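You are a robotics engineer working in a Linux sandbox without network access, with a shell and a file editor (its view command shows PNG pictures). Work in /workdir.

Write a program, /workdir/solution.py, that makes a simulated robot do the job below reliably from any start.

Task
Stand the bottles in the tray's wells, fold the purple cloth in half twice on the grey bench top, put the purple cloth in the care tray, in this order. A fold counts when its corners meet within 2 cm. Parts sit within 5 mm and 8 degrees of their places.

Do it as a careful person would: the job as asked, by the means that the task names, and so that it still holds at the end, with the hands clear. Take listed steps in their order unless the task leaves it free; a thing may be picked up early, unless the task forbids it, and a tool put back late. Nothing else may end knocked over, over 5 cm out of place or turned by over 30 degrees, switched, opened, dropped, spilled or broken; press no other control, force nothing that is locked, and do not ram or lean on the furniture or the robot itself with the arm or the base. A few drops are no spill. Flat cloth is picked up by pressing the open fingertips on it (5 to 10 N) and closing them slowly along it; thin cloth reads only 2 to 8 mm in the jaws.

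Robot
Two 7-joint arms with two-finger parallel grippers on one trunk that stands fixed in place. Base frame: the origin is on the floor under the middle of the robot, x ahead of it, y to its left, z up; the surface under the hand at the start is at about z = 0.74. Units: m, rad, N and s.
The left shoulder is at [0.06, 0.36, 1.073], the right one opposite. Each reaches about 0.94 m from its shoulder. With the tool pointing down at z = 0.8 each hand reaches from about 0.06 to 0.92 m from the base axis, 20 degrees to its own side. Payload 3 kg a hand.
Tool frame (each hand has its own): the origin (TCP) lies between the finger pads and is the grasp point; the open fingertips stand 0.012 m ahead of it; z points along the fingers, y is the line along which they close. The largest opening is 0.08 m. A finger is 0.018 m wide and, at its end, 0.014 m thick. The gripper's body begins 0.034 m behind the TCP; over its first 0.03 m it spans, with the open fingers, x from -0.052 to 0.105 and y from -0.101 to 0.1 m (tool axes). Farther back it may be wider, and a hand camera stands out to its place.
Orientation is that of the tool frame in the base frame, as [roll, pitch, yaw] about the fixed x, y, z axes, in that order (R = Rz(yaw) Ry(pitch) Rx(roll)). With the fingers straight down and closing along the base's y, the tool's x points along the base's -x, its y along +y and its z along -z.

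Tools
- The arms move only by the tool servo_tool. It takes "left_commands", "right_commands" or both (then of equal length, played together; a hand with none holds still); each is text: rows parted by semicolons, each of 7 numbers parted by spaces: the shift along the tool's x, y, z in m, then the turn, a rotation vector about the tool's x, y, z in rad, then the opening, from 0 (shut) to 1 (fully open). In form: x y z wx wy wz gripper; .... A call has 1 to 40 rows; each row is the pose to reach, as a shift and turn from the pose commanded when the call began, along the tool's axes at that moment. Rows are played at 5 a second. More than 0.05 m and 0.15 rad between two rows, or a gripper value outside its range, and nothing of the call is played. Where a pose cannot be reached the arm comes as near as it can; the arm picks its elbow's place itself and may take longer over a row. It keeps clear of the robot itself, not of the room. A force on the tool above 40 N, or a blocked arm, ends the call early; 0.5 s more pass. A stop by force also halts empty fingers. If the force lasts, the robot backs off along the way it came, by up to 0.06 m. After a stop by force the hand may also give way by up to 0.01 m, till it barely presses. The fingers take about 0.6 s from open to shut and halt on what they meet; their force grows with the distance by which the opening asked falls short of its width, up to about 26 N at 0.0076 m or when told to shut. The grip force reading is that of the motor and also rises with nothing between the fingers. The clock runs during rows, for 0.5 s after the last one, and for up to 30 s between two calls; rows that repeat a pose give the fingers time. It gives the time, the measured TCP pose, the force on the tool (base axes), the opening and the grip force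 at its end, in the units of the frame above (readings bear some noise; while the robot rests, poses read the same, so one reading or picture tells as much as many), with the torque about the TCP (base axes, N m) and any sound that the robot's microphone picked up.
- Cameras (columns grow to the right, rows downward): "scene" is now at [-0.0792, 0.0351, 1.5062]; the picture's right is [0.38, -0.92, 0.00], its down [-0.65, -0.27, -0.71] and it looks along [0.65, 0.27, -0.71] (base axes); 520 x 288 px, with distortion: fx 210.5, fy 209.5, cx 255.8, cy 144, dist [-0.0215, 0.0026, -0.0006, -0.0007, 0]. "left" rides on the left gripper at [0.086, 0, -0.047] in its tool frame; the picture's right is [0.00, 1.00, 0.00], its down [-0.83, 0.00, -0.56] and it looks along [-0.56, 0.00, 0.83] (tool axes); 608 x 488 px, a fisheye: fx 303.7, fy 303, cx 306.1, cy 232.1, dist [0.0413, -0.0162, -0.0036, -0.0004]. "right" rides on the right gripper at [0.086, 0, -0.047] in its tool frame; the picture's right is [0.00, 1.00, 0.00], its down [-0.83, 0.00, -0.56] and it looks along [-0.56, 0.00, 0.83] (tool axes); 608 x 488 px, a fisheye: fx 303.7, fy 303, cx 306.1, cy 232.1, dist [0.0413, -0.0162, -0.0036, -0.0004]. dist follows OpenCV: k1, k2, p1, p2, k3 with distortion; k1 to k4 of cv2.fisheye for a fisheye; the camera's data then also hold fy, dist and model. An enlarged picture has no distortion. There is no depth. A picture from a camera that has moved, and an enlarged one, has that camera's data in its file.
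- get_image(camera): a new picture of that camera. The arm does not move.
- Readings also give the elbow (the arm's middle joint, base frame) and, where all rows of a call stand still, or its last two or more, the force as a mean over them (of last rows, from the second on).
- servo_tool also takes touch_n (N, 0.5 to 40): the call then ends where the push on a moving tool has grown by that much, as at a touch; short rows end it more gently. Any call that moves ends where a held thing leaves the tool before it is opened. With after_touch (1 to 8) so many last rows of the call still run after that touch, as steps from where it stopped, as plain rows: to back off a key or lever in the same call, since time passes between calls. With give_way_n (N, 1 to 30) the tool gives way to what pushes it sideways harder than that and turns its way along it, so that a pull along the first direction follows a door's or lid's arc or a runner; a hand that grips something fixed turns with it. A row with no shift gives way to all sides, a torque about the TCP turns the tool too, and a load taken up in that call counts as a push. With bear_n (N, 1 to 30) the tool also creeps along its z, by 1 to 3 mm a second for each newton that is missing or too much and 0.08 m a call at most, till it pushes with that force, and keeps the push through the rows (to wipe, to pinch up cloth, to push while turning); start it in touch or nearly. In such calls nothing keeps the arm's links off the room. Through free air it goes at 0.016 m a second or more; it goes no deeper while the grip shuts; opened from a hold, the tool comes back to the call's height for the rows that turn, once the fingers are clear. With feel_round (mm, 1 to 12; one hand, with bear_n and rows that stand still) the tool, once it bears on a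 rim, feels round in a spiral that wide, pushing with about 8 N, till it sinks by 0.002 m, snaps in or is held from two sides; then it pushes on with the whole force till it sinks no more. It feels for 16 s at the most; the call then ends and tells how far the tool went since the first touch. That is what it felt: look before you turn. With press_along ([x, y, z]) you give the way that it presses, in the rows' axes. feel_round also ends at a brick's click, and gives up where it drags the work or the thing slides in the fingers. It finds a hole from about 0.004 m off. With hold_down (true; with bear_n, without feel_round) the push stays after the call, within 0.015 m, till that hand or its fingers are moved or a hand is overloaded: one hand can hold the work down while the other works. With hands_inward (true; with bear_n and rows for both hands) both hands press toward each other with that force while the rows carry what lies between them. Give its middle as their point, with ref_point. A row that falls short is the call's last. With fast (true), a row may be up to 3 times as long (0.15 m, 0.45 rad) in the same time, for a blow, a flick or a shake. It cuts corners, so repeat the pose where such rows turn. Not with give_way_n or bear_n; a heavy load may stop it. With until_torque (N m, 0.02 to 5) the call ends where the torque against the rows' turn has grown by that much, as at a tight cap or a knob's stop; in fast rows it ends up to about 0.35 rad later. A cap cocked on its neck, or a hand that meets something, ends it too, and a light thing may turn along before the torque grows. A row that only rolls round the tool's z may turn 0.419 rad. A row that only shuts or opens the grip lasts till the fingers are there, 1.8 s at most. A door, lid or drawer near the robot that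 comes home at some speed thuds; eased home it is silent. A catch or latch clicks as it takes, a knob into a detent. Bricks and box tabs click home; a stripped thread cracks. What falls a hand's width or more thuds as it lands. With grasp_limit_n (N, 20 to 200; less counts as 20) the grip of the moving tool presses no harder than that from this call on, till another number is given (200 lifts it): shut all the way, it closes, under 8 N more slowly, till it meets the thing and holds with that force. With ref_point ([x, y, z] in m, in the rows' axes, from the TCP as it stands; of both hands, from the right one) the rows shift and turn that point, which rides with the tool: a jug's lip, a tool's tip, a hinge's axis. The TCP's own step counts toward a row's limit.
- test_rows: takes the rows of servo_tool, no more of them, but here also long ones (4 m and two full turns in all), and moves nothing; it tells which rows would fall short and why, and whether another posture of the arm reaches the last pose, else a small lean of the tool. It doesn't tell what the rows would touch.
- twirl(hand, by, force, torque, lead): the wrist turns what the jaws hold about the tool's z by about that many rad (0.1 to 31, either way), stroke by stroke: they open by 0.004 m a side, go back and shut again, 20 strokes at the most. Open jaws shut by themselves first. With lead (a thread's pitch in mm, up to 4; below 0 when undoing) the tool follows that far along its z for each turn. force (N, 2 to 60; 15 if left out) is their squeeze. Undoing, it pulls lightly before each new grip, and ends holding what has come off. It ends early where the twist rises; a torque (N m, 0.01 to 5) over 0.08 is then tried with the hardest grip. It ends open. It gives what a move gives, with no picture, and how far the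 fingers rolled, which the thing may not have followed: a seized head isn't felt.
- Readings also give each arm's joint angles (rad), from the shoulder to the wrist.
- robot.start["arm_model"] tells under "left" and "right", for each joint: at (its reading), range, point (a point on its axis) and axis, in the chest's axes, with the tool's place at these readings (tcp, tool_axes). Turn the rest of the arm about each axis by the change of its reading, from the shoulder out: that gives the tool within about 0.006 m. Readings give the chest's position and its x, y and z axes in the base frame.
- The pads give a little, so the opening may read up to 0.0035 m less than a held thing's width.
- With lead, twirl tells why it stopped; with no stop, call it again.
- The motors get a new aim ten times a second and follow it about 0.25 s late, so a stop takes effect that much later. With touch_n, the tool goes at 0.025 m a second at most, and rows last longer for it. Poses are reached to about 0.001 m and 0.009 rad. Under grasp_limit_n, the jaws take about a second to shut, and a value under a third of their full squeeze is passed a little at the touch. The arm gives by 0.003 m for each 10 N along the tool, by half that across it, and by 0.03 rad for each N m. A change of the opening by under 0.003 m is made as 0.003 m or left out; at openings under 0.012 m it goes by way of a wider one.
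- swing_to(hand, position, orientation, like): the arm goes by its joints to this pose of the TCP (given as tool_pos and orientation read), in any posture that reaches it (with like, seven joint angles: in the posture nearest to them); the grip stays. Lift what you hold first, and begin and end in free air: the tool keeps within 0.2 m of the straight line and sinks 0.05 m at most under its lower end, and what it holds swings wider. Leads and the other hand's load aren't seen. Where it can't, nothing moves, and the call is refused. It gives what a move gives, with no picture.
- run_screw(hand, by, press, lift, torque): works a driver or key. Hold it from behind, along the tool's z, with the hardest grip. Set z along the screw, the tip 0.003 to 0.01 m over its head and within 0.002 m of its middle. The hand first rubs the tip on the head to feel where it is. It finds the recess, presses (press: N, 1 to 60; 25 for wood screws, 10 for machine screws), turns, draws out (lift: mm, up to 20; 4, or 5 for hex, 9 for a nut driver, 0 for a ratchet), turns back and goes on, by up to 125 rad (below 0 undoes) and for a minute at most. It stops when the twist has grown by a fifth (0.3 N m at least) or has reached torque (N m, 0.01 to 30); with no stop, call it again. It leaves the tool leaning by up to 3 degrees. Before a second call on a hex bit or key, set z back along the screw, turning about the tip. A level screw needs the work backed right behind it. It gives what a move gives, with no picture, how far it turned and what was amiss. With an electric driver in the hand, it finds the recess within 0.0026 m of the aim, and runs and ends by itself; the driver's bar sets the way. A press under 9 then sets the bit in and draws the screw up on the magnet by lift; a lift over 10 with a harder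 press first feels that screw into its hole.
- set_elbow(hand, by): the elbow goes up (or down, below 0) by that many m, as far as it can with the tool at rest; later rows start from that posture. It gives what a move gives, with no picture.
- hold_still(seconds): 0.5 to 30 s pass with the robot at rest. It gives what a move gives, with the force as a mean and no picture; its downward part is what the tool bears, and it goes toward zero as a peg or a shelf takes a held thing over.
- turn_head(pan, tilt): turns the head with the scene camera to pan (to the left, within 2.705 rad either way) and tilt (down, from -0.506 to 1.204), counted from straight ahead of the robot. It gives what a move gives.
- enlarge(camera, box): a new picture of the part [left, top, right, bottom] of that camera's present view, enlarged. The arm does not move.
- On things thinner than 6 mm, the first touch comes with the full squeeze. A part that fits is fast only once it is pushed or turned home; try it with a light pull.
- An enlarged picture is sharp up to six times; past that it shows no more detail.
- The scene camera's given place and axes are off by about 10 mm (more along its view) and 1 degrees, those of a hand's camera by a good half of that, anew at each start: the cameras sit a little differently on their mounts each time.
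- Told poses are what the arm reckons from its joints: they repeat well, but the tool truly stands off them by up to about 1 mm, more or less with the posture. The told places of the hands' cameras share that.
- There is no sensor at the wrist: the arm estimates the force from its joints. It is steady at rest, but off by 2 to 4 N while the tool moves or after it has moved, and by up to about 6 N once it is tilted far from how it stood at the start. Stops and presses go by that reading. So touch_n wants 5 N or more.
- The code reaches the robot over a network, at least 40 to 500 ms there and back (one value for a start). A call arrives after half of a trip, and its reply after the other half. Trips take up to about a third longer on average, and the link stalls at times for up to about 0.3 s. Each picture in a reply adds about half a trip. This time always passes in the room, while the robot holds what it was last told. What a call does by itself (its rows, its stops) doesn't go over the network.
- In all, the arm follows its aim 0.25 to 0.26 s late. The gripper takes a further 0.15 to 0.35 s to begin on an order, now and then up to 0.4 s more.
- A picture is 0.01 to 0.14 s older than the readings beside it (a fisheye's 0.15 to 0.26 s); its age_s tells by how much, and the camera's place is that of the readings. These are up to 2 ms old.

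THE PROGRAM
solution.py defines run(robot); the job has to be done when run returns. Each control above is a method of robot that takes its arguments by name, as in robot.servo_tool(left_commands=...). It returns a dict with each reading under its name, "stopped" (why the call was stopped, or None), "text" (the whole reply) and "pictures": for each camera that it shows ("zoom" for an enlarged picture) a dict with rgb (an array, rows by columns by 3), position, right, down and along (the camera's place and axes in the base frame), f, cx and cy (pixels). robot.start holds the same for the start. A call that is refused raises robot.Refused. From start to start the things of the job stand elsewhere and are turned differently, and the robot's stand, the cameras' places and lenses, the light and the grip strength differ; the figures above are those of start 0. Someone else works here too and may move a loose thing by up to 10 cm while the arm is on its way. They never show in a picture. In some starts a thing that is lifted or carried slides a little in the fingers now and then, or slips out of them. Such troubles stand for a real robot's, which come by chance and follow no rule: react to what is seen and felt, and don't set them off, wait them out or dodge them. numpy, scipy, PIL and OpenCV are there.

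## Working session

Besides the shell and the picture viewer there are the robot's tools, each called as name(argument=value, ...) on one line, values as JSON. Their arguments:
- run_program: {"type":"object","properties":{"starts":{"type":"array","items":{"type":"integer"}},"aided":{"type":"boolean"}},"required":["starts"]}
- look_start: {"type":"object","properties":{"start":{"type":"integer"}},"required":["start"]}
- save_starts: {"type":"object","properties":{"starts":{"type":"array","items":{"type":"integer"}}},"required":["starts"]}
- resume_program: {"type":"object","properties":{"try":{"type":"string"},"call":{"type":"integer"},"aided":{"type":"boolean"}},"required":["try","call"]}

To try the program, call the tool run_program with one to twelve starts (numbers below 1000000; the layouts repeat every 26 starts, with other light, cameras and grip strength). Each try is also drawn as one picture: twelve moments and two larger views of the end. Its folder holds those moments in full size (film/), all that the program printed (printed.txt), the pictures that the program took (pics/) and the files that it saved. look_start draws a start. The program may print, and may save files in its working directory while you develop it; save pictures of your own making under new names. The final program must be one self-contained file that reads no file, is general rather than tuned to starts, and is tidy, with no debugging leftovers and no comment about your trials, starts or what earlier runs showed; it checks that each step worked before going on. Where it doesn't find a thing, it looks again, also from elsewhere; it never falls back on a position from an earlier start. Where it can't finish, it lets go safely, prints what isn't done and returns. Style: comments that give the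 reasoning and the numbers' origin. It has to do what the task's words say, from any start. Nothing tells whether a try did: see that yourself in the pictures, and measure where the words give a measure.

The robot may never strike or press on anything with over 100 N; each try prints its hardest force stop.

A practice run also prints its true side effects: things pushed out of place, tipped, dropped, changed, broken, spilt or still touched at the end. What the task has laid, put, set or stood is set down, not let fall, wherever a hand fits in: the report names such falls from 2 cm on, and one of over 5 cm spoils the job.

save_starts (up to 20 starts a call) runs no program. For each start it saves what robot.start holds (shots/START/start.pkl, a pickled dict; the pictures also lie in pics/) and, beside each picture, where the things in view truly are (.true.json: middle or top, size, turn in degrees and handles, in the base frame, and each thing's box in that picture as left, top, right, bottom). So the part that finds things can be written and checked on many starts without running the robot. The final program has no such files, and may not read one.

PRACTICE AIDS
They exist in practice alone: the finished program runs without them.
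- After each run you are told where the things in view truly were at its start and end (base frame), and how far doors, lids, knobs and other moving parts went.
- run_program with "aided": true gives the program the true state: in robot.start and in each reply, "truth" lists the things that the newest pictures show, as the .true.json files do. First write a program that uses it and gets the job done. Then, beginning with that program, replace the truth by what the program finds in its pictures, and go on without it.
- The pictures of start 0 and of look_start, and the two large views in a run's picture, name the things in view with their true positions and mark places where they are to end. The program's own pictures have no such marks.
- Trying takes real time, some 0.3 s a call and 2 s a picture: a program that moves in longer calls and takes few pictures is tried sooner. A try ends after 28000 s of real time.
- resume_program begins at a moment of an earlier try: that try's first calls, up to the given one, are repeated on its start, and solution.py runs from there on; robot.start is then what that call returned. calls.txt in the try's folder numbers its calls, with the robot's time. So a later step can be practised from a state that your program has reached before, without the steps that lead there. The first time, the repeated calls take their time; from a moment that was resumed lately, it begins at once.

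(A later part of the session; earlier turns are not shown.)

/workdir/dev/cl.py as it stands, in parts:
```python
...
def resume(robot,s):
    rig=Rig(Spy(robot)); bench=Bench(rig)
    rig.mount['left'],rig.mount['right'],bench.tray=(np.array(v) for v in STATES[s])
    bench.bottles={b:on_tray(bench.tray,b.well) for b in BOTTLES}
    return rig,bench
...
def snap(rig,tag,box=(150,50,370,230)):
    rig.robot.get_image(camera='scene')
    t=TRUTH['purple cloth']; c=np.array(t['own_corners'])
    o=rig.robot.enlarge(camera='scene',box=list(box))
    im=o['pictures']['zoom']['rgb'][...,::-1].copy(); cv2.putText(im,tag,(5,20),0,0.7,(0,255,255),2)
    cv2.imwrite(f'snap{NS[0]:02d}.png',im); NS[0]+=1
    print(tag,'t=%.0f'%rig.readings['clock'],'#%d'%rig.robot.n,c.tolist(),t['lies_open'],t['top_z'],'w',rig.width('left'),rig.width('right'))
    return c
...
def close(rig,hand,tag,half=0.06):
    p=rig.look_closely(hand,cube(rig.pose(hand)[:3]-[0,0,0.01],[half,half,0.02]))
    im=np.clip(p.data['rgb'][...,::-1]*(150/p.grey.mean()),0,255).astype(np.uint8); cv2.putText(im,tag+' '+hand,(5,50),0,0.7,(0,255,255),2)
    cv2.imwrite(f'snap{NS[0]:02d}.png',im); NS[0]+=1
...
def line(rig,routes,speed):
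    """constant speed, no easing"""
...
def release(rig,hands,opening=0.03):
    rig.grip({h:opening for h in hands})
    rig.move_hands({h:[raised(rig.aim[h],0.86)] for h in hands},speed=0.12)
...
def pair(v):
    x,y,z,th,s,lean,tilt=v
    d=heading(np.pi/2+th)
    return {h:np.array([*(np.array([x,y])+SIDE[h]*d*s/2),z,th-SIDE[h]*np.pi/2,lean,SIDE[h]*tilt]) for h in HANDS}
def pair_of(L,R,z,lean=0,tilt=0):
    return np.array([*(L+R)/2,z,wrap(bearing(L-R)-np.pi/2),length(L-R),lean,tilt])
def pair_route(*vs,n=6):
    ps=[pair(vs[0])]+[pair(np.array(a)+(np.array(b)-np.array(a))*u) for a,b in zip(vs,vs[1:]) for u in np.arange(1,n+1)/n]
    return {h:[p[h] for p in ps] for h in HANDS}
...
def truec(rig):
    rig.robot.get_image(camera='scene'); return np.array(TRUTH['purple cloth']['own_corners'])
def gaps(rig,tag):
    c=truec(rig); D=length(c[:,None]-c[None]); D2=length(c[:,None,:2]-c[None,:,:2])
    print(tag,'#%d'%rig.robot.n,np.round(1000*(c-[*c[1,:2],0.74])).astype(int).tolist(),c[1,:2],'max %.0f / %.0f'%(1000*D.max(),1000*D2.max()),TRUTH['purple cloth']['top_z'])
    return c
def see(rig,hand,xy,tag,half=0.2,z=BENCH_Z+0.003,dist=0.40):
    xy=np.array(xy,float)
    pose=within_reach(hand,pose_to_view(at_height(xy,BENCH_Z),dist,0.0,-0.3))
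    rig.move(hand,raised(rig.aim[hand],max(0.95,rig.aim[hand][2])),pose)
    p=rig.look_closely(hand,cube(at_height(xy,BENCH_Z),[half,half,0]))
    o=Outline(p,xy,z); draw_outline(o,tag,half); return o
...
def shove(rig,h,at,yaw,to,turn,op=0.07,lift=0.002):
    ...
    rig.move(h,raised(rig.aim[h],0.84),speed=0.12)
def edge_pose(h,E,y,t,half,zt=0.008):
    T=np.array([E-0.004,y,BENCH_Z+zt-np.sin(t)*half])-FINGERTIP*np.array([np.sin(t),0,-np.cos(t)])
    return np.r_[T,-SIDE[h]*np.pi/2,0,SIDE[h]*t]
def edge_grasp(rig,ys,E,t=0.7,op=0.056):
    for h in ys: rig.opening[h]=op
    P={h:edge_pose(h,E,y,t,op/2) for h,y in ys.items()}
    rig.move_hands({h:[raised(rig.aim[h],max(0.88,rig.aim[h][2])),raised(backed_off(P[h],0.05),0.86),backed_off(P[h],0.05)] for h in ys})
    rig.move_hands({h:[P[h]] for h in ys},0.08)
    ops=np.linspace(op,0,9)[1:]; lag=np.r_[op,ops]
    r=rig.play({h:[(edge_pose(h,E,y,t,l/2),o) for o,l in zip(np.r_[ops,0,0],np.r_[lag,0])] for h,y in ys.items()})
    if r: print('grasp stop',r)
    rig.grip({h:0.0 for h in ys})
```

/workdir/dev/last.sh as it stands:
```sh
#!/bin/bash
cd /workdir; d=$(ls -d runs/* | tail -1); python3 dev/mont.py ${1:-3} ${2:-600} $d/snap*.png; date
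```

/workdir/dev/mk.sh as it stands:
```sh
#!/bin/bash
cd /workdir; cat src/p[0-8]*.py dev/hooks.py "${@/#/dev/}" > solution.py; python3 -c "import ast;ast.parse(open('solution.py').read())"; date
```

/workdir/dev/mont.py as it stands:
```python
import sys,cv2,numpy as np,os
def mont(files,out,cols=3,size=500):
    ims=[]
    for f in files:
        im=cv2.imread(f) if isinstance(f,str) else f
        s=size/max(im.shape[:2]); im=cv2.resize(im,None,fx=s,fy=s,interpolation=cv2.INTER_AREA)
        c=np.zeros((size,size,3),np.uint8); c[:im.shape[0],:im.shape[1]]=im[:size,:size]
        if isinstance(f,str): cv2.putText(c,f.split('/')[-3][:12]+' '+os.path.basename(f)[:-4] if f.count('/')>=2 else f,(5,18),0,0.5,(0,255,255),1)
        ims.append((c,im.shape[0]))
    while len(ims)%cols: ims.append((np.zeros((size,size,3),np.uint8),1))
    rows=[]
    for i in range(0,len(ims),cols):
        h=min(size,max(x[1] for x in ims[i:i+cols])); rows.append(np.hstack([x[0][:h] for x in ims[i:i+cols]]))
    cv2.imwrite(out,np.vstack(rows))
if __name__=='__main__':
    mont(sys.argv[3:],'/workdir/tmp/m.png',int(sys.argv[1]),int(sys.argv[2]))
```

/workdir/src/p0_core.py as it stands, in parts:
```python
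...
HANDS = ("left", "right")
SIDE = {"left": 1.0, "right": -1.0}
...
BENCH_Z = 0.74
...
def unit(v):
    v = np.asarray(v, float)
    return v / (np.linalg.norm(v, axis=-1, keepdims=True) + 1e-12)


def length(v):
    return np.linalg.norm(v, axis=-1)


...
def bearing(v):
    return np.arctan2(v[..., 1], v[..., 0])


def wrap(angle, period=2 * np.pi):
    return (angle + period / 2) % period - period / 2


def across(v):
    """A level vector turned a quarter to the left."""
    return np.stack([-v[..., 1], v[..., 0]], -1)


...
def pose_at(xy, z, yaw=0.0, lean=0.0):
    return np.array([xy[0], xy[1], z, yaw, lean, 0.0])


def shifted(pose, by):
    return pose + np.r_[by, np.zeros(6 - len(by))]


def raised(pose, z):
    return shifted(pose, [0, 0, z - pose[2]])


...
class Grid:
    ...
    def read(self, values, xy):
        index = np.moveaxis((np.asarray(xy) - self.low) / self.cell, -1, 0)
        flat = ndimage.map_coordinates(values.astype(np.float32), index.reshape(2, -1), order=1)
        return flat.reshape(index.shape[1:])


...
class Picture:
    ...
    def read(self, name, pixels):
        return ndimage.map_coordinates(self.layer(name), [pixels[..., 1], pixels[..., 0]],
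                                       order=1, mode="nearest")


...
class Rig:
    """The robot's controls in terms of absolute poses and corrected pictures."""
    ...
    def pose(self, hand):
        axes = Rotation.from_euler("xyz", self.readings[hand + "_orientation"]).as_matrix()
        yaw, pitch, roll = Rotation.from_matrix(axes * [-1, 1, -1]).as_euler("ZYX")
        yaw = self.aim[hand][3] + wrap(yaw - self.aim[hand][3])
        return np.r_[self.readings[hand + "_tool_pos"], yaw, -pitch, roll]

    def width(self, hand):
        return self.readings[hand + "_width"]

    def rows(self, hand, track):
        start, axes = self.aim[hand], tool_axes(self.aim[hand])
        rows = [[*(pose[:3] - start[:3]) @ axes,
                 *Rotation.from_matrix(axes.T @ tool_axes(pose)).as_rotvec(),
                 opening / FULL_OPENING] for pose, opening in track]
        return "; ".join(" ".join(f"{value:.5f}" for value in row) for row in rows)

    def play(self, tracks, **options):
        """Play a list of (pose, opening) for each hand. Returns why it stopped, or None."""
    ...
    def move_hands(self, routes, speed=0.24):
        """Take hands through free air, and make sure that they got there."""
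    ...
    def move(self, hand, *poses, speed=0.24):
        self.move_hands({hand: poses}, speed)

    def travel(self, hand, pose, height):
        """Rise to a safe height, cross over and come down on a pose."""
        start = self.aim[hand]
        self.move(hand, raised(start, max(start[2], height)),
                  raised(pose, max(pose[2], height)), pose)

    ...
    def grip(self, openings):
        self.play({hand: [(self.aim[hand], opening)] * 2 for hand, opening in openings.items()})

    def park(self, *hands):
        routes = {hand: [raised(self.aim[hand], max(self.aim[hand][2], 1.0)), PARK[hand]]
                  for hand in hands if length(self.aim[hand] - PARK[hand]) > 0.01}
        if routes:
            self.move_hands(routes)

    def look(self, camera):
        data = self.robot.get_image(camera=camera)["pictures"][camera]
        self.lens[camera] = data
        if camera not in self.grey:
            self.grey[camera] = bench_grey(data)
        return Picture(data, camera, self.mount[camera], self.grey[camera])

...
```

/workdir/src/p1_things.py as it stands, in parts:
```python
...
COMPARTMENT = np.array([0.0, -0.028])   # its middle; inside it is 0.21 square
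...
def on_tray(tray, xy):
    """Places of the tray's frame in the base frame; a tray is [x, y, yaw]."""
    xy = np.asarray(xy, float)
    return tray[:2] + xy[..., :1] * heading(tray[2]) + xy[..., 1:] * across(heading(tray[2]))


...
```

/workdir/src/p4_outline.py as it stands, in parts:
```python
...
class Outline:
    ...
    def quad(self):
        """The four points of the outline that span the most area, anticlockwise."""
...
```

resume_program(try="016_start1", call=182, aided=true)

```text
start 1: the program ran to its end; ended at 438 s after 30 calls; force stops 0; side effects: none; picture: runs/030_start1/film.png
truly, at the start (base frame, m): care tray middle [0.689, 0.408, 0.755], turned 97.0 degrees; polish bottle middle [0.607, -0.142, 0.795], turned 56.0 degrees; cleaner bottle middle [0.737, -0.103, 0.789], turned 100.0 degrees; oil bottle middle [0.544, 0.225, 0.783], turned 33.0 degrees; purple cloth middle [0.702, 0.105, 0.758], its own corners [[0.623, 0.108, 0.741], [0.658, 0.025, 0.744], [0.735, 0.132, 0.77], [0.624, 0.167, 0.741]], 24% lying open; grey bench top top [0.749, -0.467, 0.74], turned -90.0 degrees; tray top [0.717, 0.412, 0.745], turned 97.0 degrees; red plug middle [0.531, -0.225, 0.746], turned -90.0 degrees; red lead middle [0.631, -0.245, 0.743]; red plug middle [0.531, -0.265, 0.746], turned -90.0 degrees; yellow plug middle [0.531, -0.31, 0.746], turned -90.0 degrees; yellow lead middle [0.63, -0.33, 0.743]; yellow plug middle [0.531, -0.35, 0.746], turned -90.0 degrees; tape tray middle [0.27, 0.624, 0.757], turned 0.0 degrees; orange plug middle [0.53, -0.461, 0.746], turned -180.0 degrees; orange plug middle [0.49, -0.461, 0.746], turned 180.0 degrees
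truly, at the end (base frame, m): care tray middle [0.689, 0.408, 0.755], turned 97.0 degrees; polish bottle middle [0.589, 0.327, 0.8], turned 49.0 degrees; cleaner bottle middle [0.579, 0.399, 0.794], turned 70.0 degrees; oil bottle middle [0.572, 0.467, 0.788], turned -8.0 degrees; purple cloth middle [0.587, 0.015, 0.746], its own corners [[0.6, 0.074, 0.75], [0.597, 0.068, 0.75], [0.656, 0.081, 0.746], [0.646, 0.082, 0.755]], 24% lying open; tray top [0.717, 0.412, 0.745], turned 97.0 degrees; orange plug middle [0.49, -0.461, 0.746], turned 180.0 degrees; orange plug middle [0.53, -0.461, 0.746], turned -180.0 degrees; yellow plug middle [0.531, -0.35, 0.746], turned -90.0 degrees; orange lead middle [0.51, -0.56, 0.743]; yellow plug middle [0.531, -0.31, 0.746], turned -90.0 degrees; red plug middle [0.531, -0.225, 0.746], turned -90.0 degrees; red lead middle [0.631, -0.245, 0.743]; red plug middle [0.531, -0.265, 0.746], turned -90.0 degrees; modular synthesizer middle [0.67, -0.535, 0.772], turned -90.0 degrees; yellow lead middle [0.63, -0.33, 0.743]
turned #12 [[-8, 7, -31], [0, 0, -34], [259, 24, 12], [253, 19, 25]] [0.388 0.052] max 271 / 268 0.766
[[ 0.3778 -0.0767]
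 [ 0.6711 -0.0491]
 [ 0.655   0.0807]
 [ 0.3955  0.0649]]
grasped #17 [[-1, 6, -16], [0, 0, -16], [245, 25, 10], [236, 23, 21]] [0.393 0.05 ] max 248 / 247 0.764
0.0036 0.0026
hover #21 [[1, 2, 12], [0, 0, 11], [64, 22, 11], [55, 20, 22]] [0.574 0.052] max 68 / 68 0.794
[ 0.5867  0.0514  0.7836 -1.5746  0.002   0.0086]
down #24 [[2, 4, 12], [0, 0, 7], [61, 12, 7], [51, 12, 17]] [0.594 0.069] max 62 / 62 0.775
[ 0.6133  0.0718  0.7656 -1.5746  0.002   0.0086]
free #27 [[3, 6, 10], [0, 0, 10], [59, 13, 6], [49, 14, 15]] [0.597 0.068] max 61 / 60 0.771
```

```bash
cd /workdir && dev/last.sh 3 500
```

```text
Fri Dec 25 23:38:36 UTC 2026
```

View /workdir/tmp/m.png

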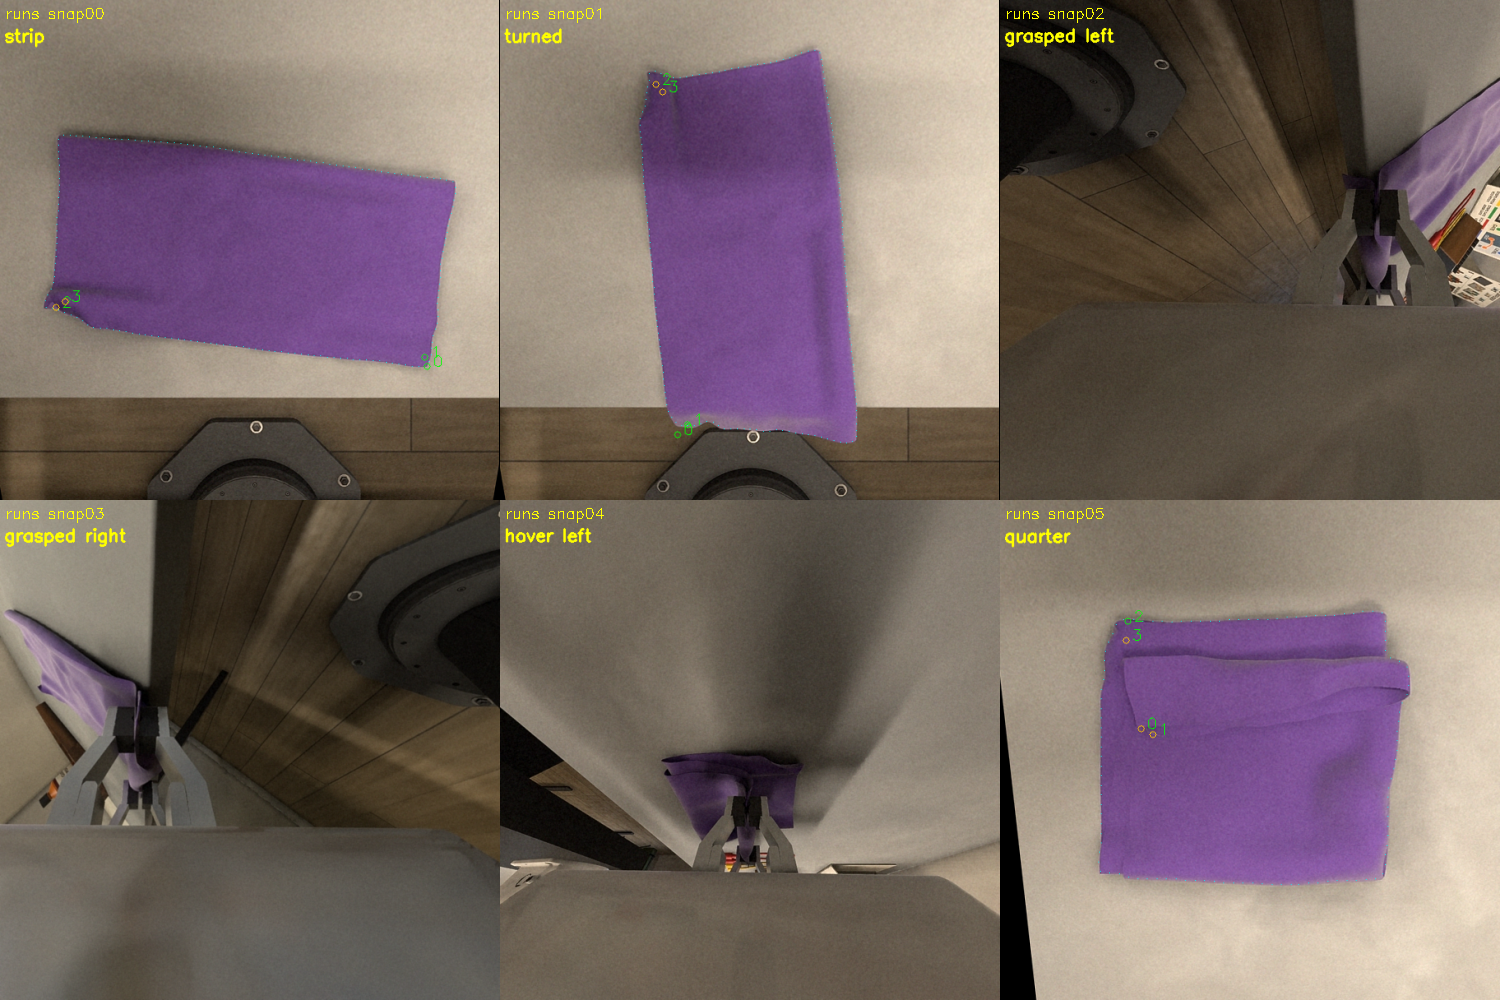

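```bash
cd /workdir && cat >> dev/cl.py <<'E'
def pinch_both(rig,P,op,force=6):
    for h in P: rig.opening[h]=op
    rig.move_hands({h:[raised(rig.aim[h],max(0.88,rig.aim[h][2])),raised(P[h],0.88),raised(P[h],0.764)] for h in P})
    for h in P: rig.play({h:[(raised(P[h],z),op) for z in np.arange(0.760,0.7504,-0.0015)]},touch_n=5)
    r=rig.play({h:[(rig.aim[h],o) for o in np.r_[op,np.linspace(op,0,9),0]] for h in P},bear_n=force)
    if r: print('bear',r)
    rig.grip({h:0.0 for h in P}); print('widths',[rig.width(h) for h in P])
def rel(rig,hands,pts,speed=0.1):
    a=dict(rig.aim)
    line(rig,{h:[raised(shifted(a[h],p[:2]),p[2]) for p in pts] for h in hands},speed)
E
cat > dev/e6.py <<'E'
def run(robot):
    rig,bench=resume(robot,1); E=0.405
    for h in HANDS: rig.look(h)
    rig.park('right')
    o=see(rig,'left',[0.60,0.01],'flat',0.2); q=o.quad(); print(q)
    l=q[np.argsort(-q[:,1])[:2]]; r=q[np.argsort(q[:,1])[:2]]
    L,R=l.mean(0),r.mean(0); d=unit(L-R); n=-across(d)
    pinch_both(rig,pair(pair_of(L-0.02*d,R+0.02*d,0.8)),0.04)
    rel(rig,HANDS,[(0,0,0.80),(*(0.06*n),0.90),(*(0.08*n),0.91)])
    gaps(rig,'hang'); snap(rig,'hang',(200,60,360,220))
    rel(rig,HANDS,[(*(-0.03*n),0.88),(*(-0.17*n),0.775),(*(-0.20*n),0.764)])
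    gaps(rig,'down')
    release(rig,HANDS,0.04); rig.park('right')
    c=gaps(rig,'fold1')
    o=see(rig,'left',[0.54,0.02],'strip',0.19); q=o.quad(); print(q)
    l=q[np.argsort(-q[:,1])[:2]]; r=q[np.argsort(q[:,1])[:2]]; d=unit(l.mean(0)-r.mean(0))
    pinch_both(rig,{'left':pose_at(q.mean(0),0.8,bearing(d)-np.pi/2)},0.045)
    rel(rig,['left'],[(0,0,0.80),(*(0.06*d),0.90),(*(0.08*d),0.91)])
    gaps(rig,'hang'); snap(rig,'hang',(200,60,360,220))
    rel(rig,['left'],[(*(-0.03*d),0.88),(*(-0.17*d),0.775),(*(-0.20*d),0.764)])
    gaps(rig,'down')
    release(rig,['left'],0.045)
    c=gaps(rig,'fold2')
    o=see(rig,'left',[0.54,-0.03],'quarter',0.13)
E
dev/mk.sh cl.py e6.py
```

```text
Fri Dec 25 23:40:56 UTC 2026
```

resume_program(try="015_start1", call=156, aided=true)

```text
start 1: the program ran to its end; ended at 401 s after 36 calls; force stops 0; side effects: none; picture: runs/031_start1/film.png
truly, at the start (base frame, m): care tray middle [0.689, 0.408, 0.755], turned 97.0 degrees; polish bottle middle [0.607, -0.142, 0.795], turned 56.0 degrees; cleaner bottle middle [0.737, -0.103, 0.789], turned 100.0 degrees; oil bottle middle [0.544, 0.225, 0.783], turned 33.0 degrees; purple cloth middle [0.702, 0.105, 0.758], its own corners [[0.623, 0.108, 0.741], [0.658, 0.025, 0.744], [0.735, 0.132, 0.77], [0.624, 0.167, 0.741]], 24% lying open; grey bench top top [0.749, -0.467, 0.74], turned -90.0 degrees; tray top [0.717, 0.412, 0.745], turned 97.0 degrees; red plug middle [0.531, -0.225, 0.746], turned -90.0 degrees; red lead middle [0.631, -0.245, 0.743]; red plug middle [0.531, -0.265, 0.746], turned -90.0 degrees; yellow plug middle [0.531, -0.31, 0.746], turned -90.0 degrees; yellow lead middle [0.63, -0.33, 0.743]; yellow plug middle [0.531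, -0.35, 0.746], turned -90.0 degrees; tape tray middle [0.27, 0.624, 0.757], turned 0.0 degrees; orange plug middle [0.53, -0.461, 0.746], turned -180.0 degrees; orange plug middle [0.49, -0.461, 0.746], turned 180.0 degrees
truly, at the end (base frame, m): care tray middle [0.689, 0.408, 0.755], turned 97.0 degrees; polish bottle middle [0.589, 0.327, 0.8], turned 49.0 degrees; cleaner bottle middle [0.579, 0.399, 0.794], turned 70.0 degrees; oil bottle middle [0.572, 0.467, 0.788], turned -8.0 degrees; purple cloth middle [0.499, -0.036, 0.748], its own corners [[0.557, 0.028, 0.741], [0.53, 0.039, 0.741], [0.534, 0.063, 0.743], [0.545, 0.052, 0.743]], 26% lying open; tray top [0.717, 0.412, 0.745], turned 97.0 degrees; orange plug middle [0.49, -0.461, 0.746], turned 180.0 degrees; orange plug middle [0.53, -0.461, 0.746], turned -180.0 degrees; red plug middle [0.531, -0.225, 0.746], turned -90.0 degrees; yellow plug middle [0.531, -0.35, 0.746], turned -90.0 degrees; orange lead middle [0.51, -0.56, 0.743]; red lead middle [0.631, -0.245, 0.743]; yellow plug middle [0.531, -0.31, 0.746], turned -90.0 degrees; red plug middle [0.531, -0.265, 0.746], turned -90.0 degrees; modular synthesizer middle [0.67, -0.535, 0.772], turned -90.0 degrees; yellow lead middle [0.63, -0.33, 0.743]
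[[ 0.443  -0.1212]
 [ 0.7103 -0.1422]
 [ 0.7472  0.1371]
 [ 0.4686  0.1655]]
bear stopped in row 9 (right hand): the held thing left the tool; the commanded pose is now the measured one
widths [0.0019, 0.0022]
hang #11 [[18, 2, 41], [0, 0, 32], [16, 288, 38], [69, 269, 42]] [ 0.65  -0.137] max 289 / 288 0.911
hang t=348 #13 [[0.668, -0.136, 0.781], [0.649, -0.137, 0.772], [0.676, 0.151, 0.776], [0.719, 0.134, 0.783]] 0.11 0.911 w 0.0019 0.0022
down #15 [[-3, 2, 10], [0, 0, 1], [9, 290, 1], [30, 281, 1]] [ 0.578 -0.13 ] max 290 / 290 0.766
fold1 #19 [[-3, 3, 10], [0, 0, 1], [13, 288, 1], [37, 278, 1]] [ 0.578 -0.13 ] max 288 / 288 0.761
[[ 0.4392 -0.1129]
 [ 0.5801 -0.1253]
 [ 0.6146  0.1475]
 [ 0.482   0.1752]]
widths [0.0024]
hang #27 [[6, -24, 28], [0, 0, 4], [1, 39, 1], [12, 42, 15]] [0.555 0.085] max 69 / 66 0.924
hang t=388 #29 [[0.561, 0.062, 0.767], [0.555, 0.086, 0.744], [0.556, 0.119, 0.741], [0.568, 0.125, 0.755]] 0.09 0.924 w 0.0024 0.0401
down #31 [[26, -11, 1], [0, 0, 1], [6, 22, 3], [17, 10, 6]] [0.535 0.029] max 39 / 39 0.795
fold2 #34 [[27, -11, 1], [0, 0, 1], [4, 24, 3], [15, 13, 3]] [0.53  0.039] max 42 / 42 0.771
```

```bash
cd /workdir && dev/last.sh 3 500
```

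```text
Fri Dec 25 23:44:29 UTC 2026
```

View /workdir/tmp/m.png

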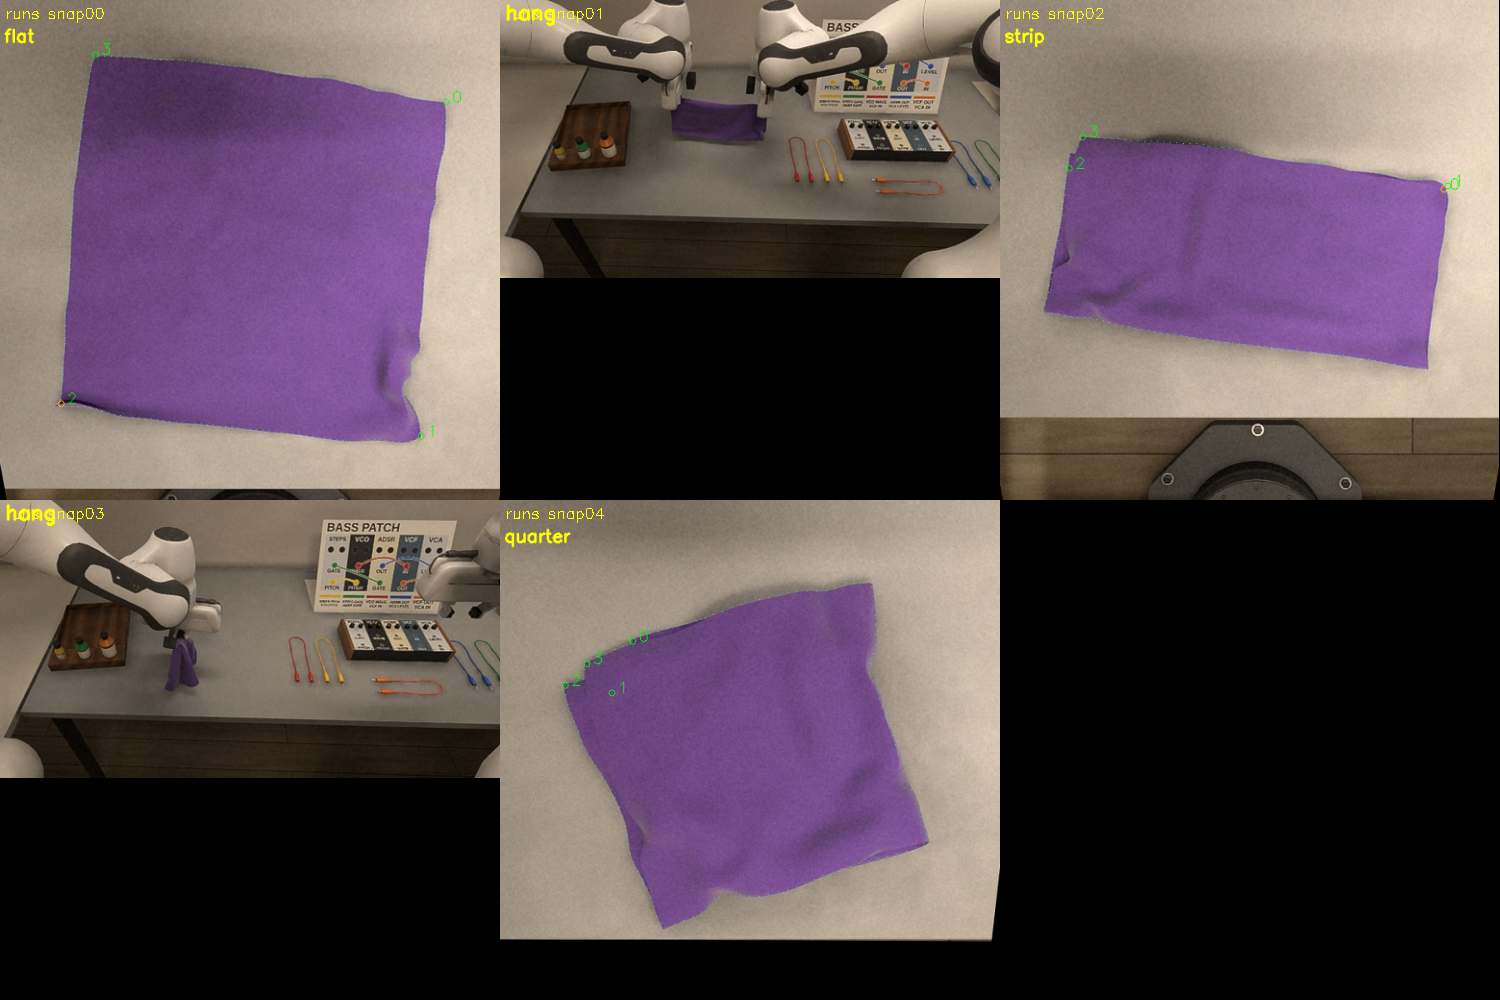

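```bash
cd /workdir && python3 - <<'E'
s=open('dev/cl.py').read()
s=s.replace("def edge_pose(h,E,y,t,half,zt=0.008):","def edge_pose(h,E,y,t,half,zt=0.005):").replace("T=np.array([E-0.004,y,","T=np.array([E-0.002,y,").replace("t=0.7,op=0.056","t=0.7,op=0.044")
open('dev/cl.py','w').write(s)
E
cat > dev/e6.py <<'E'
def run(robot):
    rig,bench=resume(robot,1); E=0.405
    for h in HANDS: rig.look(h)
    rig.park('right')
    o=see(rig,'left',[0.52,0.02],'strip',0.19); q=o.quad()
    c=truec(rig); ax=bearing(c[2:,:2].mean(0)-c[:2,:2].mean(0))
    shove(rig,'left',q.mean(0),ax-np.pi/2,[0.57,0.0],-ax)
    o=see(rig,'left',[0.57,0.0],'turned',0.19); q=o.quad()
    near=q[np.argsort(q[:,0])[:2]]; near=near[np.argsort(near[:,1])]; turn=np.pi/2-bearing(near[1]-near[0])
    n=-across(unit(near[1]-near[0]))
    shove(rig,'left',near.mean(0)+0.09*n,np.pi/2*-1-turn,[E-0.02+0.09,0.0],turn)
    o=see(rig,'left',[0.52,0.0],'at edge',0.19); q=o.quad(); c=gaps(rig,'at edge'); print(q)
    assert q[:,0].min()<E-0.012
    near=q[np.argsort(q[:,0])[:2]]; y=near[:,1].mean()
    edge_grasp(rig,{'left':y+0.057,'right':y-0.057},E)
    c=gaps(rig,'grasped'); print(rig.width('left'),rig.width('right'))
    for h in HANDS: close(rig,h,'grasped',0.04)
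    assert rig.width('left')>0.0005
    x0=E; x1=c[2:,0].mean()-0.015
    line(rig,pair_route([E-0.012,y,0.76,0,0.114,0,0.7],[E+0.02,y,0.82,0,0.114,0,0.5],[E+0.11,y,0.86,0,0.114,0,0.25],[x1-0.07,y,0.83,0,0.114,0,0],[x1-0.025,y,0.785,0,0.114,0,0],n=1),0.1)
    c=gaps(rig,'hover'); print(rig.pose('left'))
    close(rig,'left','hover',0.07)
    x1=c[2:,0].mean()-0.015; dy=c[2:,1].mean()-c[:2,1].mean()
    line(rig,pair_route([x1,y+dy,0.764,0,0.114,0,0],n=1),0.05)
    c=gaps(rig,'down'); print(rig.pose('left'))
    release(rig,HANDS,0.04)
    c=gaps(rig,'free')
    rig.park('right')
    o=see(rig,'left',[0.59,0.0],'quarter',0.13)
E
dev/mk.sh cl.py e6.py
```

```text
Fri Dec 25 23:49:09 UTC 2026
```

resume_program(try="016_start1", call=182, aided=true)

```text
start 1: the program crashed; ended at 442 s after 32 calls; force stops 0; side effects: none; picture: runs/032_start1/film.png
truly, at the start (base frame, m): care tray middle [0.689, 0.408, 0.755], turned 97.0 degrees; polish bottle middle [0.607, -0.142, 0.795], turned 56.0 degrees; cleaner bottle middle [0.737, -0.103, 0.789], turned 100.0 degrees; oil bottle middle [0.544, 0.225, 0.783], turned 33.0 degrees; purple cloth middle [0.702, 0.105, 0.758], its own corners [[0.623, 0.108, 0.741], [0.658, 0.025, 0.744], [0.735, 0.132, 0.77], [0.624, 0.167, 0.741]], 24% lying open; grey bench top top [0.749, -0.467, 0.74], turned -90.0 degrees; tray top [0.717, 0.412, 0.745], turned 97.0 degrees; red plug middle [0.531, -0.225, 0.746], turned -90.0 degrees; red lead middle [0.631, -0.245, 0.743]; red plug middle [0.531, -0.265, 0.746], turned -90.0 degrees; yellow plug middle [0.531, -0.31, 0.746], turned -90.0 degrees; yellow lead middle [0.63, -0.33, 0.743]; yellow plug middle [0.531, -0.35, 0.746], turned -90.0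 degrees; tape tray middle [0.27, 0.624, 0.757], turned 0.0 degrees; orange plug middle [0.53, -0.461, 0.746], turned -180.0 degrees; orange plug middle [0.49, -0.461, 0.746], turned 180.0 degrees
truly, at the end (base frame, m): care tray middle [0.689, 0.408, 0.755], turned 97.0 degrees; polish bottle middle [0.589, 0.327, 0.8], turned 49.0 degrees; cleaner bottle middle [0.579, 0.399, 0.794], turned 70.0 degrees; oil bottle middle [0.572, 0.467, 0.788], turned -8.0 degrees; purple cloth middle [0.589, 0.002, 0.745], its own corners [[0.656, 0.072, 0.757], [0.649, 0.065, 0.757], [0.657, 0.069, 0.741], [0.65, 0.07, 0.751]], 25% lying open; tray top [0.717, 0.412, 0.745], turned 97.0 degrees; red plug middle [0.531, -0.225, 0.746], turned -90.0 degrees; red lead middle [0.631, -0.245, 0.743]; red plug middle [0.531, -0.265, 0.746], turned -90.0 degrees; yellow plug middle [0.531, -0.31, 0.746], turned -90.0 degrees; yellow lead middle [0.63, -0.33, 0.743]; yellow plug middle [0.531, -0.35, 0.746], turned -90.0 degrees; orange plug middle [0.53, -0.461, 0.746], turned -180.0 degrees; orange plug middle [0.49, -0.461, 0.746], turned 180.0 degrees
at edge #18 [[-1, 7, -3], [0, 0, -1], [285, 3, 12], [278, -2, 25]] [0.385 0.061] max 286 / 286 0.766
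[[ 0.3843 -0.0705]
 [ 0.684  -0.0634]
 [ 0.6783  0.0686]
 [ 0.3879  0.0696]]
grasped #23 [[-7, 11, 26], [0, 0, 21], [273, 7, 11], [264, 3, 23]] [0.386 0.058] max 280 / 280 0.772
0.0082 0.0022
hover #27 [[2, 10, 73], [0, 0, 63], [51, 6, 11], [42, 3, 23]] [0.606 0.058] max 79 / 51 0.813
[ 0.6074  0.0568  0.7904 -1.5686 -0.      0.0086]
down #30 [[0, 10, 71], [0, 0, 61], [49, 6, 11], [40, 3, 23]] [0.608 0.058] max 78 / 49 0.812
[ 0.6094  0.0572  0.7889 -1.5676 -0.      0.0066]
Traceback (most recent call last):
  File "solution.py", line 1241, in run
    release(rig,HANDS,0.04)
    ~~~~~~~^^^^^^^^^^^^^^^^
  File "solution.py", line 1128, in release
    rig.move_hands({h:[raised(rig.aim[h],0.86)] for h in hands},speed=0.12)
    ~~~~~~~~~~~~~~^^^^^^^^^^^^^^^^^^^^^^^^^^^^^^^^^^^^^^^^^^^^^^^^^^^^^^^^^
  File "solution.py", line 327, in move_hands
    raise Setback(f"the {hand} hand fell short of its pose")
<run_path>.Setback: the left hand fell short of its pose
```

```bash
cd /workdir && d=$(ls -d runs/* | tail -1); python3 dev/mont.py 3 500 $(ls $d/snap*.png | tail -n +2)
```

```text
(no output)
```

View /workdir/tmp/m.png

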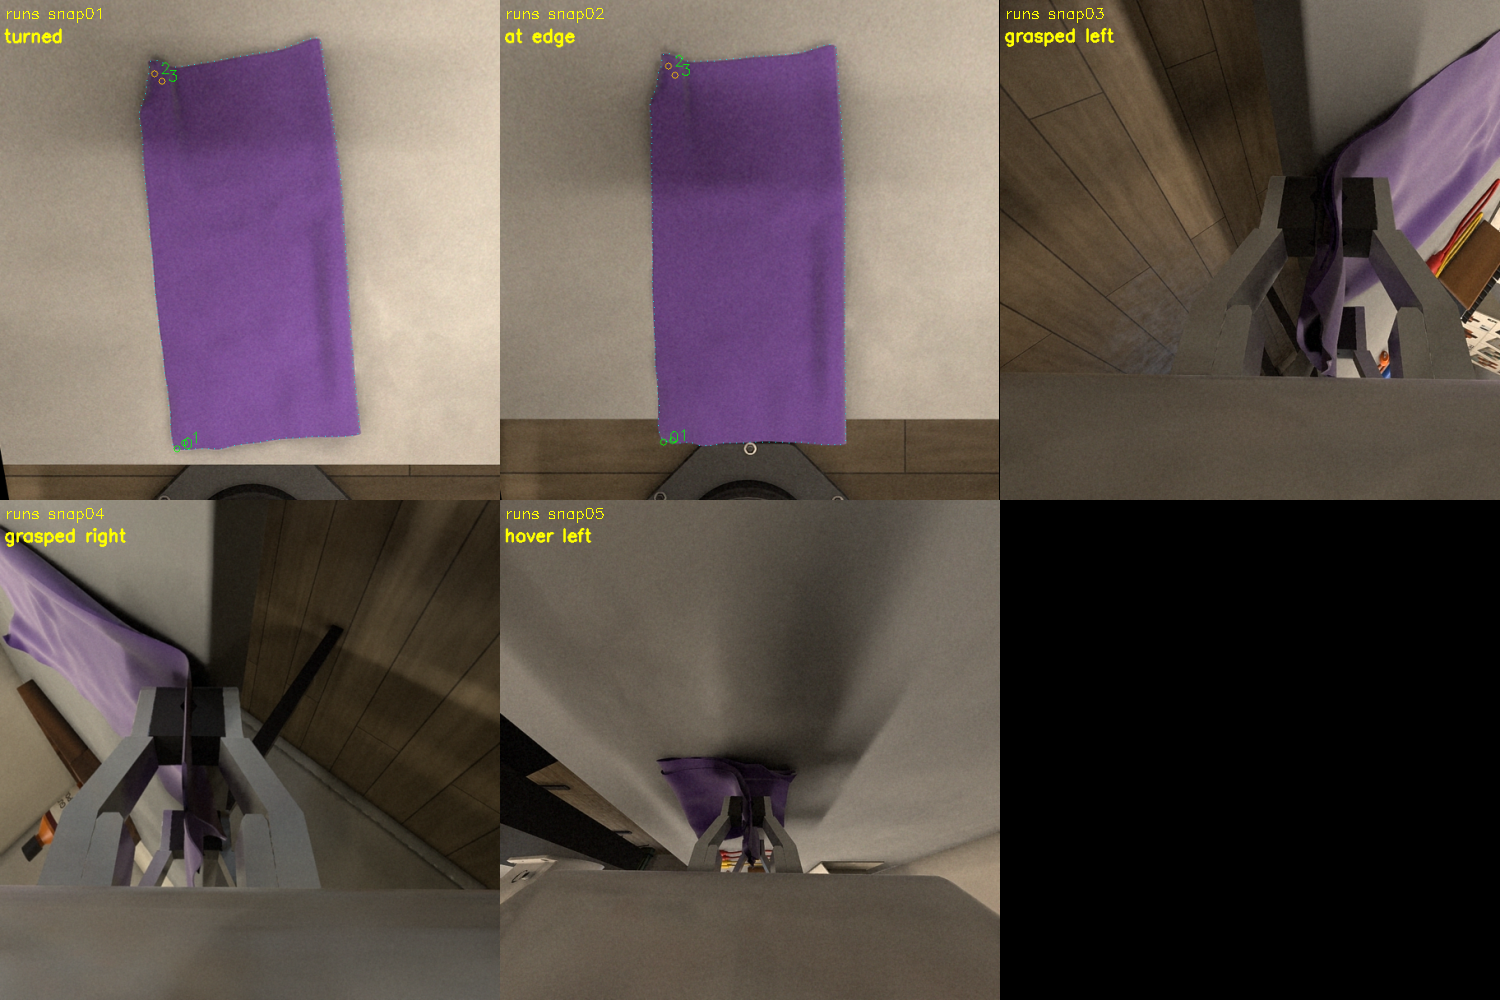

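```bash
cd /workdir && tail -12 runs/032_start1/log.txt | cut -c1-220; tail -3 runs/032_start1/calls.txt | cut -c1-400
cat > dev/e7.py <<'E'
import re
def run(robot):
    rig=Rig(robot)
    print(robot.start['text'][:1500])
    for s in (0.114,0.12,0.13):
      for lean in (0,0.1,0.2):
        way=[pair([0.60,0.0,0.79,0,s,lean,0]),pair([0.65,0.0,0.764,0,s,lean,0])]
        t=robot.test_rows(**{h+'_commands':rig.rows(h,[(w[h],0.0) for w in way]) for h in HANDS})['text']
        print(s,lean,t[:260])
E
dev/mk.sh cl.py e7.py; grep -n "" runs/032_start1/calls.txt | tail -8 | cut -c1-60
```

```text
  #25 enlarge right
  #26 t=435.9 l p=[0.6074, 0.0568, 0.7904] F=[0.2, 0.3, -0.9] w=0.0084   
  #26 t=435.9 r p=[0.6152, -0.0572, 0.7851] F=[-1.2, -0.4, 0.7] w=0.0022   
  #27 get_image scene
  #28 enlarge left
  #29 t=438.5 l p=[0.6094, 0.0572, 0.7889] F=[0.9, 0.7, -0.3] w=0.0084   
  #29 t=438.5 r p=[0.6185, -0.0573, 0.7807] F=[0.4, -1.5, 0.8] w=0.0022   
  #30 get_image scene
  #31 t=440.7 l p=[0.6094, 0.0574, 0.789] F=[1.1, 0.5, -0.4] w=0.0403   
  #31 t=440.7 r p=[0.6186, -0.0576, 0.7805] F=[0.1, -1.8, 0.6] w=0.0403   
  #32 t=442.1 l p=[0.609, 0.0573, 0.8235] F=[0.5, 0.2, -1.3] w=0.0403   
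  #32 t=442.1 r p=[0.6189, -0.0579, 0.8303] F=[-0.5, -0.4, -0.9] w=0.0403   
212 438.8 s get_image
213 440.7 s servo_tool
214 442.1 s servo_tool
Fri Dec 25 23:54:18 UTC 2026
207:207 430.4 s enlarge
208:208 435.9 s servo_tool
209:209 436.3 s get_image
210:210 436.9 s enlarge
211:211 438.5 s servo_tool
212:212 438.8 s get_image
213:213 440.7 s servo_tool
214:214 442.1 s servo_tool
```

resume_program(try="032_start1", call=211, aided=true)

```text
start 1: the program ran to its end; ended at 442 s after 9 calls; force stops 0; side effects: gc cloth is still touched; picture: runs/033_start1/film.png
truly, at the start (base frame, m): care tray middle [0.689, 0.408, 0.755], turned 97.0 degrees; polish bottle middle [0.607, -0.142, 0.795], turned 56.0 degrees; cleaner bottle middle [0.737, -0.103, 0.789], turned 100.0 degrees; oil bottle middle [0.544, 0.225, 0.783], turned 33.0 degrees; purple cloth middle [0.702, 0.105, 0.758], its own corners [[0.623, 0.108, 0.741], [0.658, 0.025, 0.744], [0.735, 0.132, 0.77], [0.624, 0.167, 0.741]], 24% lying open; grey bench top top [0.749, -0.467, 0.74], turned -90.0 degrees; tray top [0.717, 0.412, 0.745], turned 97.0 degrees; red plug middle [0.531, -0.225, 0.746], turned -90.0 degrees; red lead middle [0.631, -0.245, 0.743]; red plug middle [0.531, -0.265, 0.746], turned -90.0 degrees; yellow plug middle [0.531, -0.31, 0.746], turned -90.0 degrees; yellow lead middle [0.63, -0.33, 0.743]; yellow plug middle [0.531, -0.35, 0.746], turned -90.0 degrees; tape tray middle [0.27, 0.624, 0.757], turned 0.0 degrees; orange plug middle [0.53, -0.461, 0.746], turned -180.0 degrees; orange plug middle [0.49, -0.461, 0.746], turned 180.0 degrees
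truly, at the end (base frame, m): care tray middle [0.689, 0.408, 0.755], turned 97.0 degrees; polish bottle middle [0.589, 0.327, 0.8], turned 49.0 degrees; cleaner bottle middle [0.579, 0.399, 0.794], turned 70.0 degrees; oil bottle middle [0.572, 0.467, 0.788], turned -8.0 degrees; purple cloth middle [0.586, 0.0, 0.752], its own corners [[0.608, 0.068, 0.811], [0.608, 0.058, 0.801], [0.657, 0.064, 0.751], [0.648, 0.061, 0.763]], 25% lying open; tray top [0.717, 0.412, 0.745], turned 97.0 degrees; red lead middle [0.631, -0.245, 0.743]; red plug middle [0.531, -0.225, 0.746], turned -90.0 degrees; red plug middle [0.531, -0.265, 0.746], turned -90.0 degrees; yellow plug middle [0.531, -0.31, 0.746], turned -90.0 degrees; yellow lead middle [0.63, -0.33, 0.743]; yellow plug middle [0.531, -0.35, 0.746], turned -90.0 degrees; orange plug middle [0.53, -0.461, 0.746], turned -180.0 degrees; orange plug middle [0.49, -0.461, 0.746], turned 180.0 degrees
clock: 438.5
left_tool_pos: [0.6093, 0.057, 0.789]
left_orientation: [3.134, 0.0, 1.574]
left_force: [0.9, 0.7, -0.3]
left_ft_torque: [-0.26, -0.01, -0.09]
left_width: 0.0084
left_gripper_force: 19.9
left_joint angles: [-0.527, 1.342, 1.246, 1.799, -1.417, 1.206, -0.36]
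left_elbow: [0.3711, 0.4501, 1.1189]
left hand out of reach, approached as far as the arm can: row 1 (row 1: the arm would meet the other arm; short by 0.006 m and 0.0 rad)
right_tool_pos: [0.6185, -0.0574, 0.7806]
right_orientation: [-3.138, 0.0, -1.573]
right_force: [0.4, -1.5, 0.8]
right_ft_torque: [0.23, 0.09, -0.13]
right_width: 0.0022
right_gripper_force: 25.1
right_joint angles: [-2.335, -0.731, 2.826, 1.848, 0.365, 0.614, -1.302]
right_elbow: [0.265, -0.183, 1.2559]
left joints allow a turn about the tool's z of: [3.142, -2.443]
right joints allow a turn about the tool's z of: [0.349, -2.269]
chest position: [-0.0001, -0.0002, 1.073]
chest axes: [[1.0, 0.0, 0.0], [0.0, 1.0, 0.0], [0.0, 0.0, 1.0]]
head pan, tilt: [0.03, 0.799]
stops so far: 2, the hardest at 40 N
0.114 0 left hand would fall short: row 2 (row 2: the arm would meet the other arm; short by 0.053 m and 0.0 rad; no clear posture reaches the last pose from here; it does with the tool turned by [0.0, 0.262, 0.0] rad about the base axes)
right hand would fall short: 
0.114 0.1 every row is in reach
0.114 0.2 every row is in reach
0.12 0 every row is in reach
0.12 0.1 every row is in reach
0.12 0.2 every row is in reach
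0.13 0 left hand would fall short: row 2 (row 2: the arm would meet the other arm; short by 0.015 m and 0.0 rad; another posture of the arm reaches the last pose)
0.13 0.1 every row is in reach
0.13 0.2 every row is in reach
```

```bash
cd /workdir && cat >> dev/cl.py <<'E'
def pat(rig,h,xy,yaw,floor=BENCH_Z):
    rig.opening[h]=0.0
    P=pose_at(xy,floor+0.045,yaw)
    rig.travel(h,P,floor+0.08)
    rig.move(h,raised(P,floor+0.022),speed=0.1)
    rig.play({h:[(raised(P,floor+z),0) for z in np.arange(0.020,0.0104,-0.0015)]},touch_n=5)
    rig.move(h,raised(P,floor+0.06),speed=0.12)
E
cat > dev/e6.py <<'E'
def run(robot):
    rig,bench=resume(robot,1); E=0.405; h='left'
    rig.move_hands({k:[shifted(rig.aim[k],[0,SIDE[k]*0.04,0.08])] for k in HANDS})
    rig.park('right')
    for k in HANDS: rig.look(k)
    c=gaps(rig,'start')
    o=see(rig,h,[0.59,0.0],'quarter',0.13); q=o.quad()
    i=length(q-c[:,:2].mean(0)).argmin(); g=unit(q[i]-q[i-2])
    pat(rig,h,q[i]-0.018*g,bearing(g)-np.pi/2); c=gaps(rig,'patted')
    turn=wrap(np.pi-bearing(g)); print(turn)
    shove(rig,h,q.mean(0),-turn+0.0,[E+0.12,0.0],turn)
    o=see(rig,h,[0.52,0.0],'turned',0.13); q=o.quad(); c=gaps(rig,'turned')
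    i=q[:,0].argmin(); g=unit(q[i]-q[i-2]); turn=wrap(np.pi-bearing(g))
    shove(rig,h,q[i]-0.08*g,-turn,[E-0.027+0.08,0.0],turn)
    o=see(rig,h,[0.47,0.0],'at edge',0.13); q=o.quad(); c=gaps(rig,'at edge'); K=q[q[:,0].argmin()]; print(K)
    edge_grasp(rig,{h:K[1]},E,op=0.05)
    gaps(rig,'grasped'); close(rig,h,'grasped',0.04); print(rig.width(h))
    rig.move(h,pair([E-0.012,K[1],0.77,0,0,0,0.7])[h],pair([E+0.09,K[1],0.97,0,0,0,0])[h],speed=0.12)
    gaps(rig,'up')
    ctr=on_tray(bench.tray,COMPARTMENT)
    t=unit(on_tray(bench.tray,[-1,-1])-bench.tray[:2]); yaw2=-np.pi/2+wrap(bearing(t)-np.pi); print(t,yaw2)
    rig.move(h,pose_at(ctr-0.11*t,0.97,yaw2),speed=0.12)
    gaps(rig,'there'); snap(rig,'there',(110,50,300,200))
    line(rig,{h:[pose_at(ctr-0.10*t,0.94,yaw2),pose_at(ctr+0.055*t,0.785,yaw2),pose_at(ctr+0.08*t,0.767,yaw2)]},0.08)
    gaps(rig,'down')
    rig.grip({h:0.04}); rig.move(h,raised(rig.aim[h],0.85),speed=0.1)
    c=gaps(rig,'free')
    pat(rig,h,c[:,:2].mean(0)-0.015*t,yaw2,0.745); gaps(rig,'patted')
    o=see(rig,h,ctr,'in tray',0.14)
E
dev/mk.sh cl.py e6.py
```

```text
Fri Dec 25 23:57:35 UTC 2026
```

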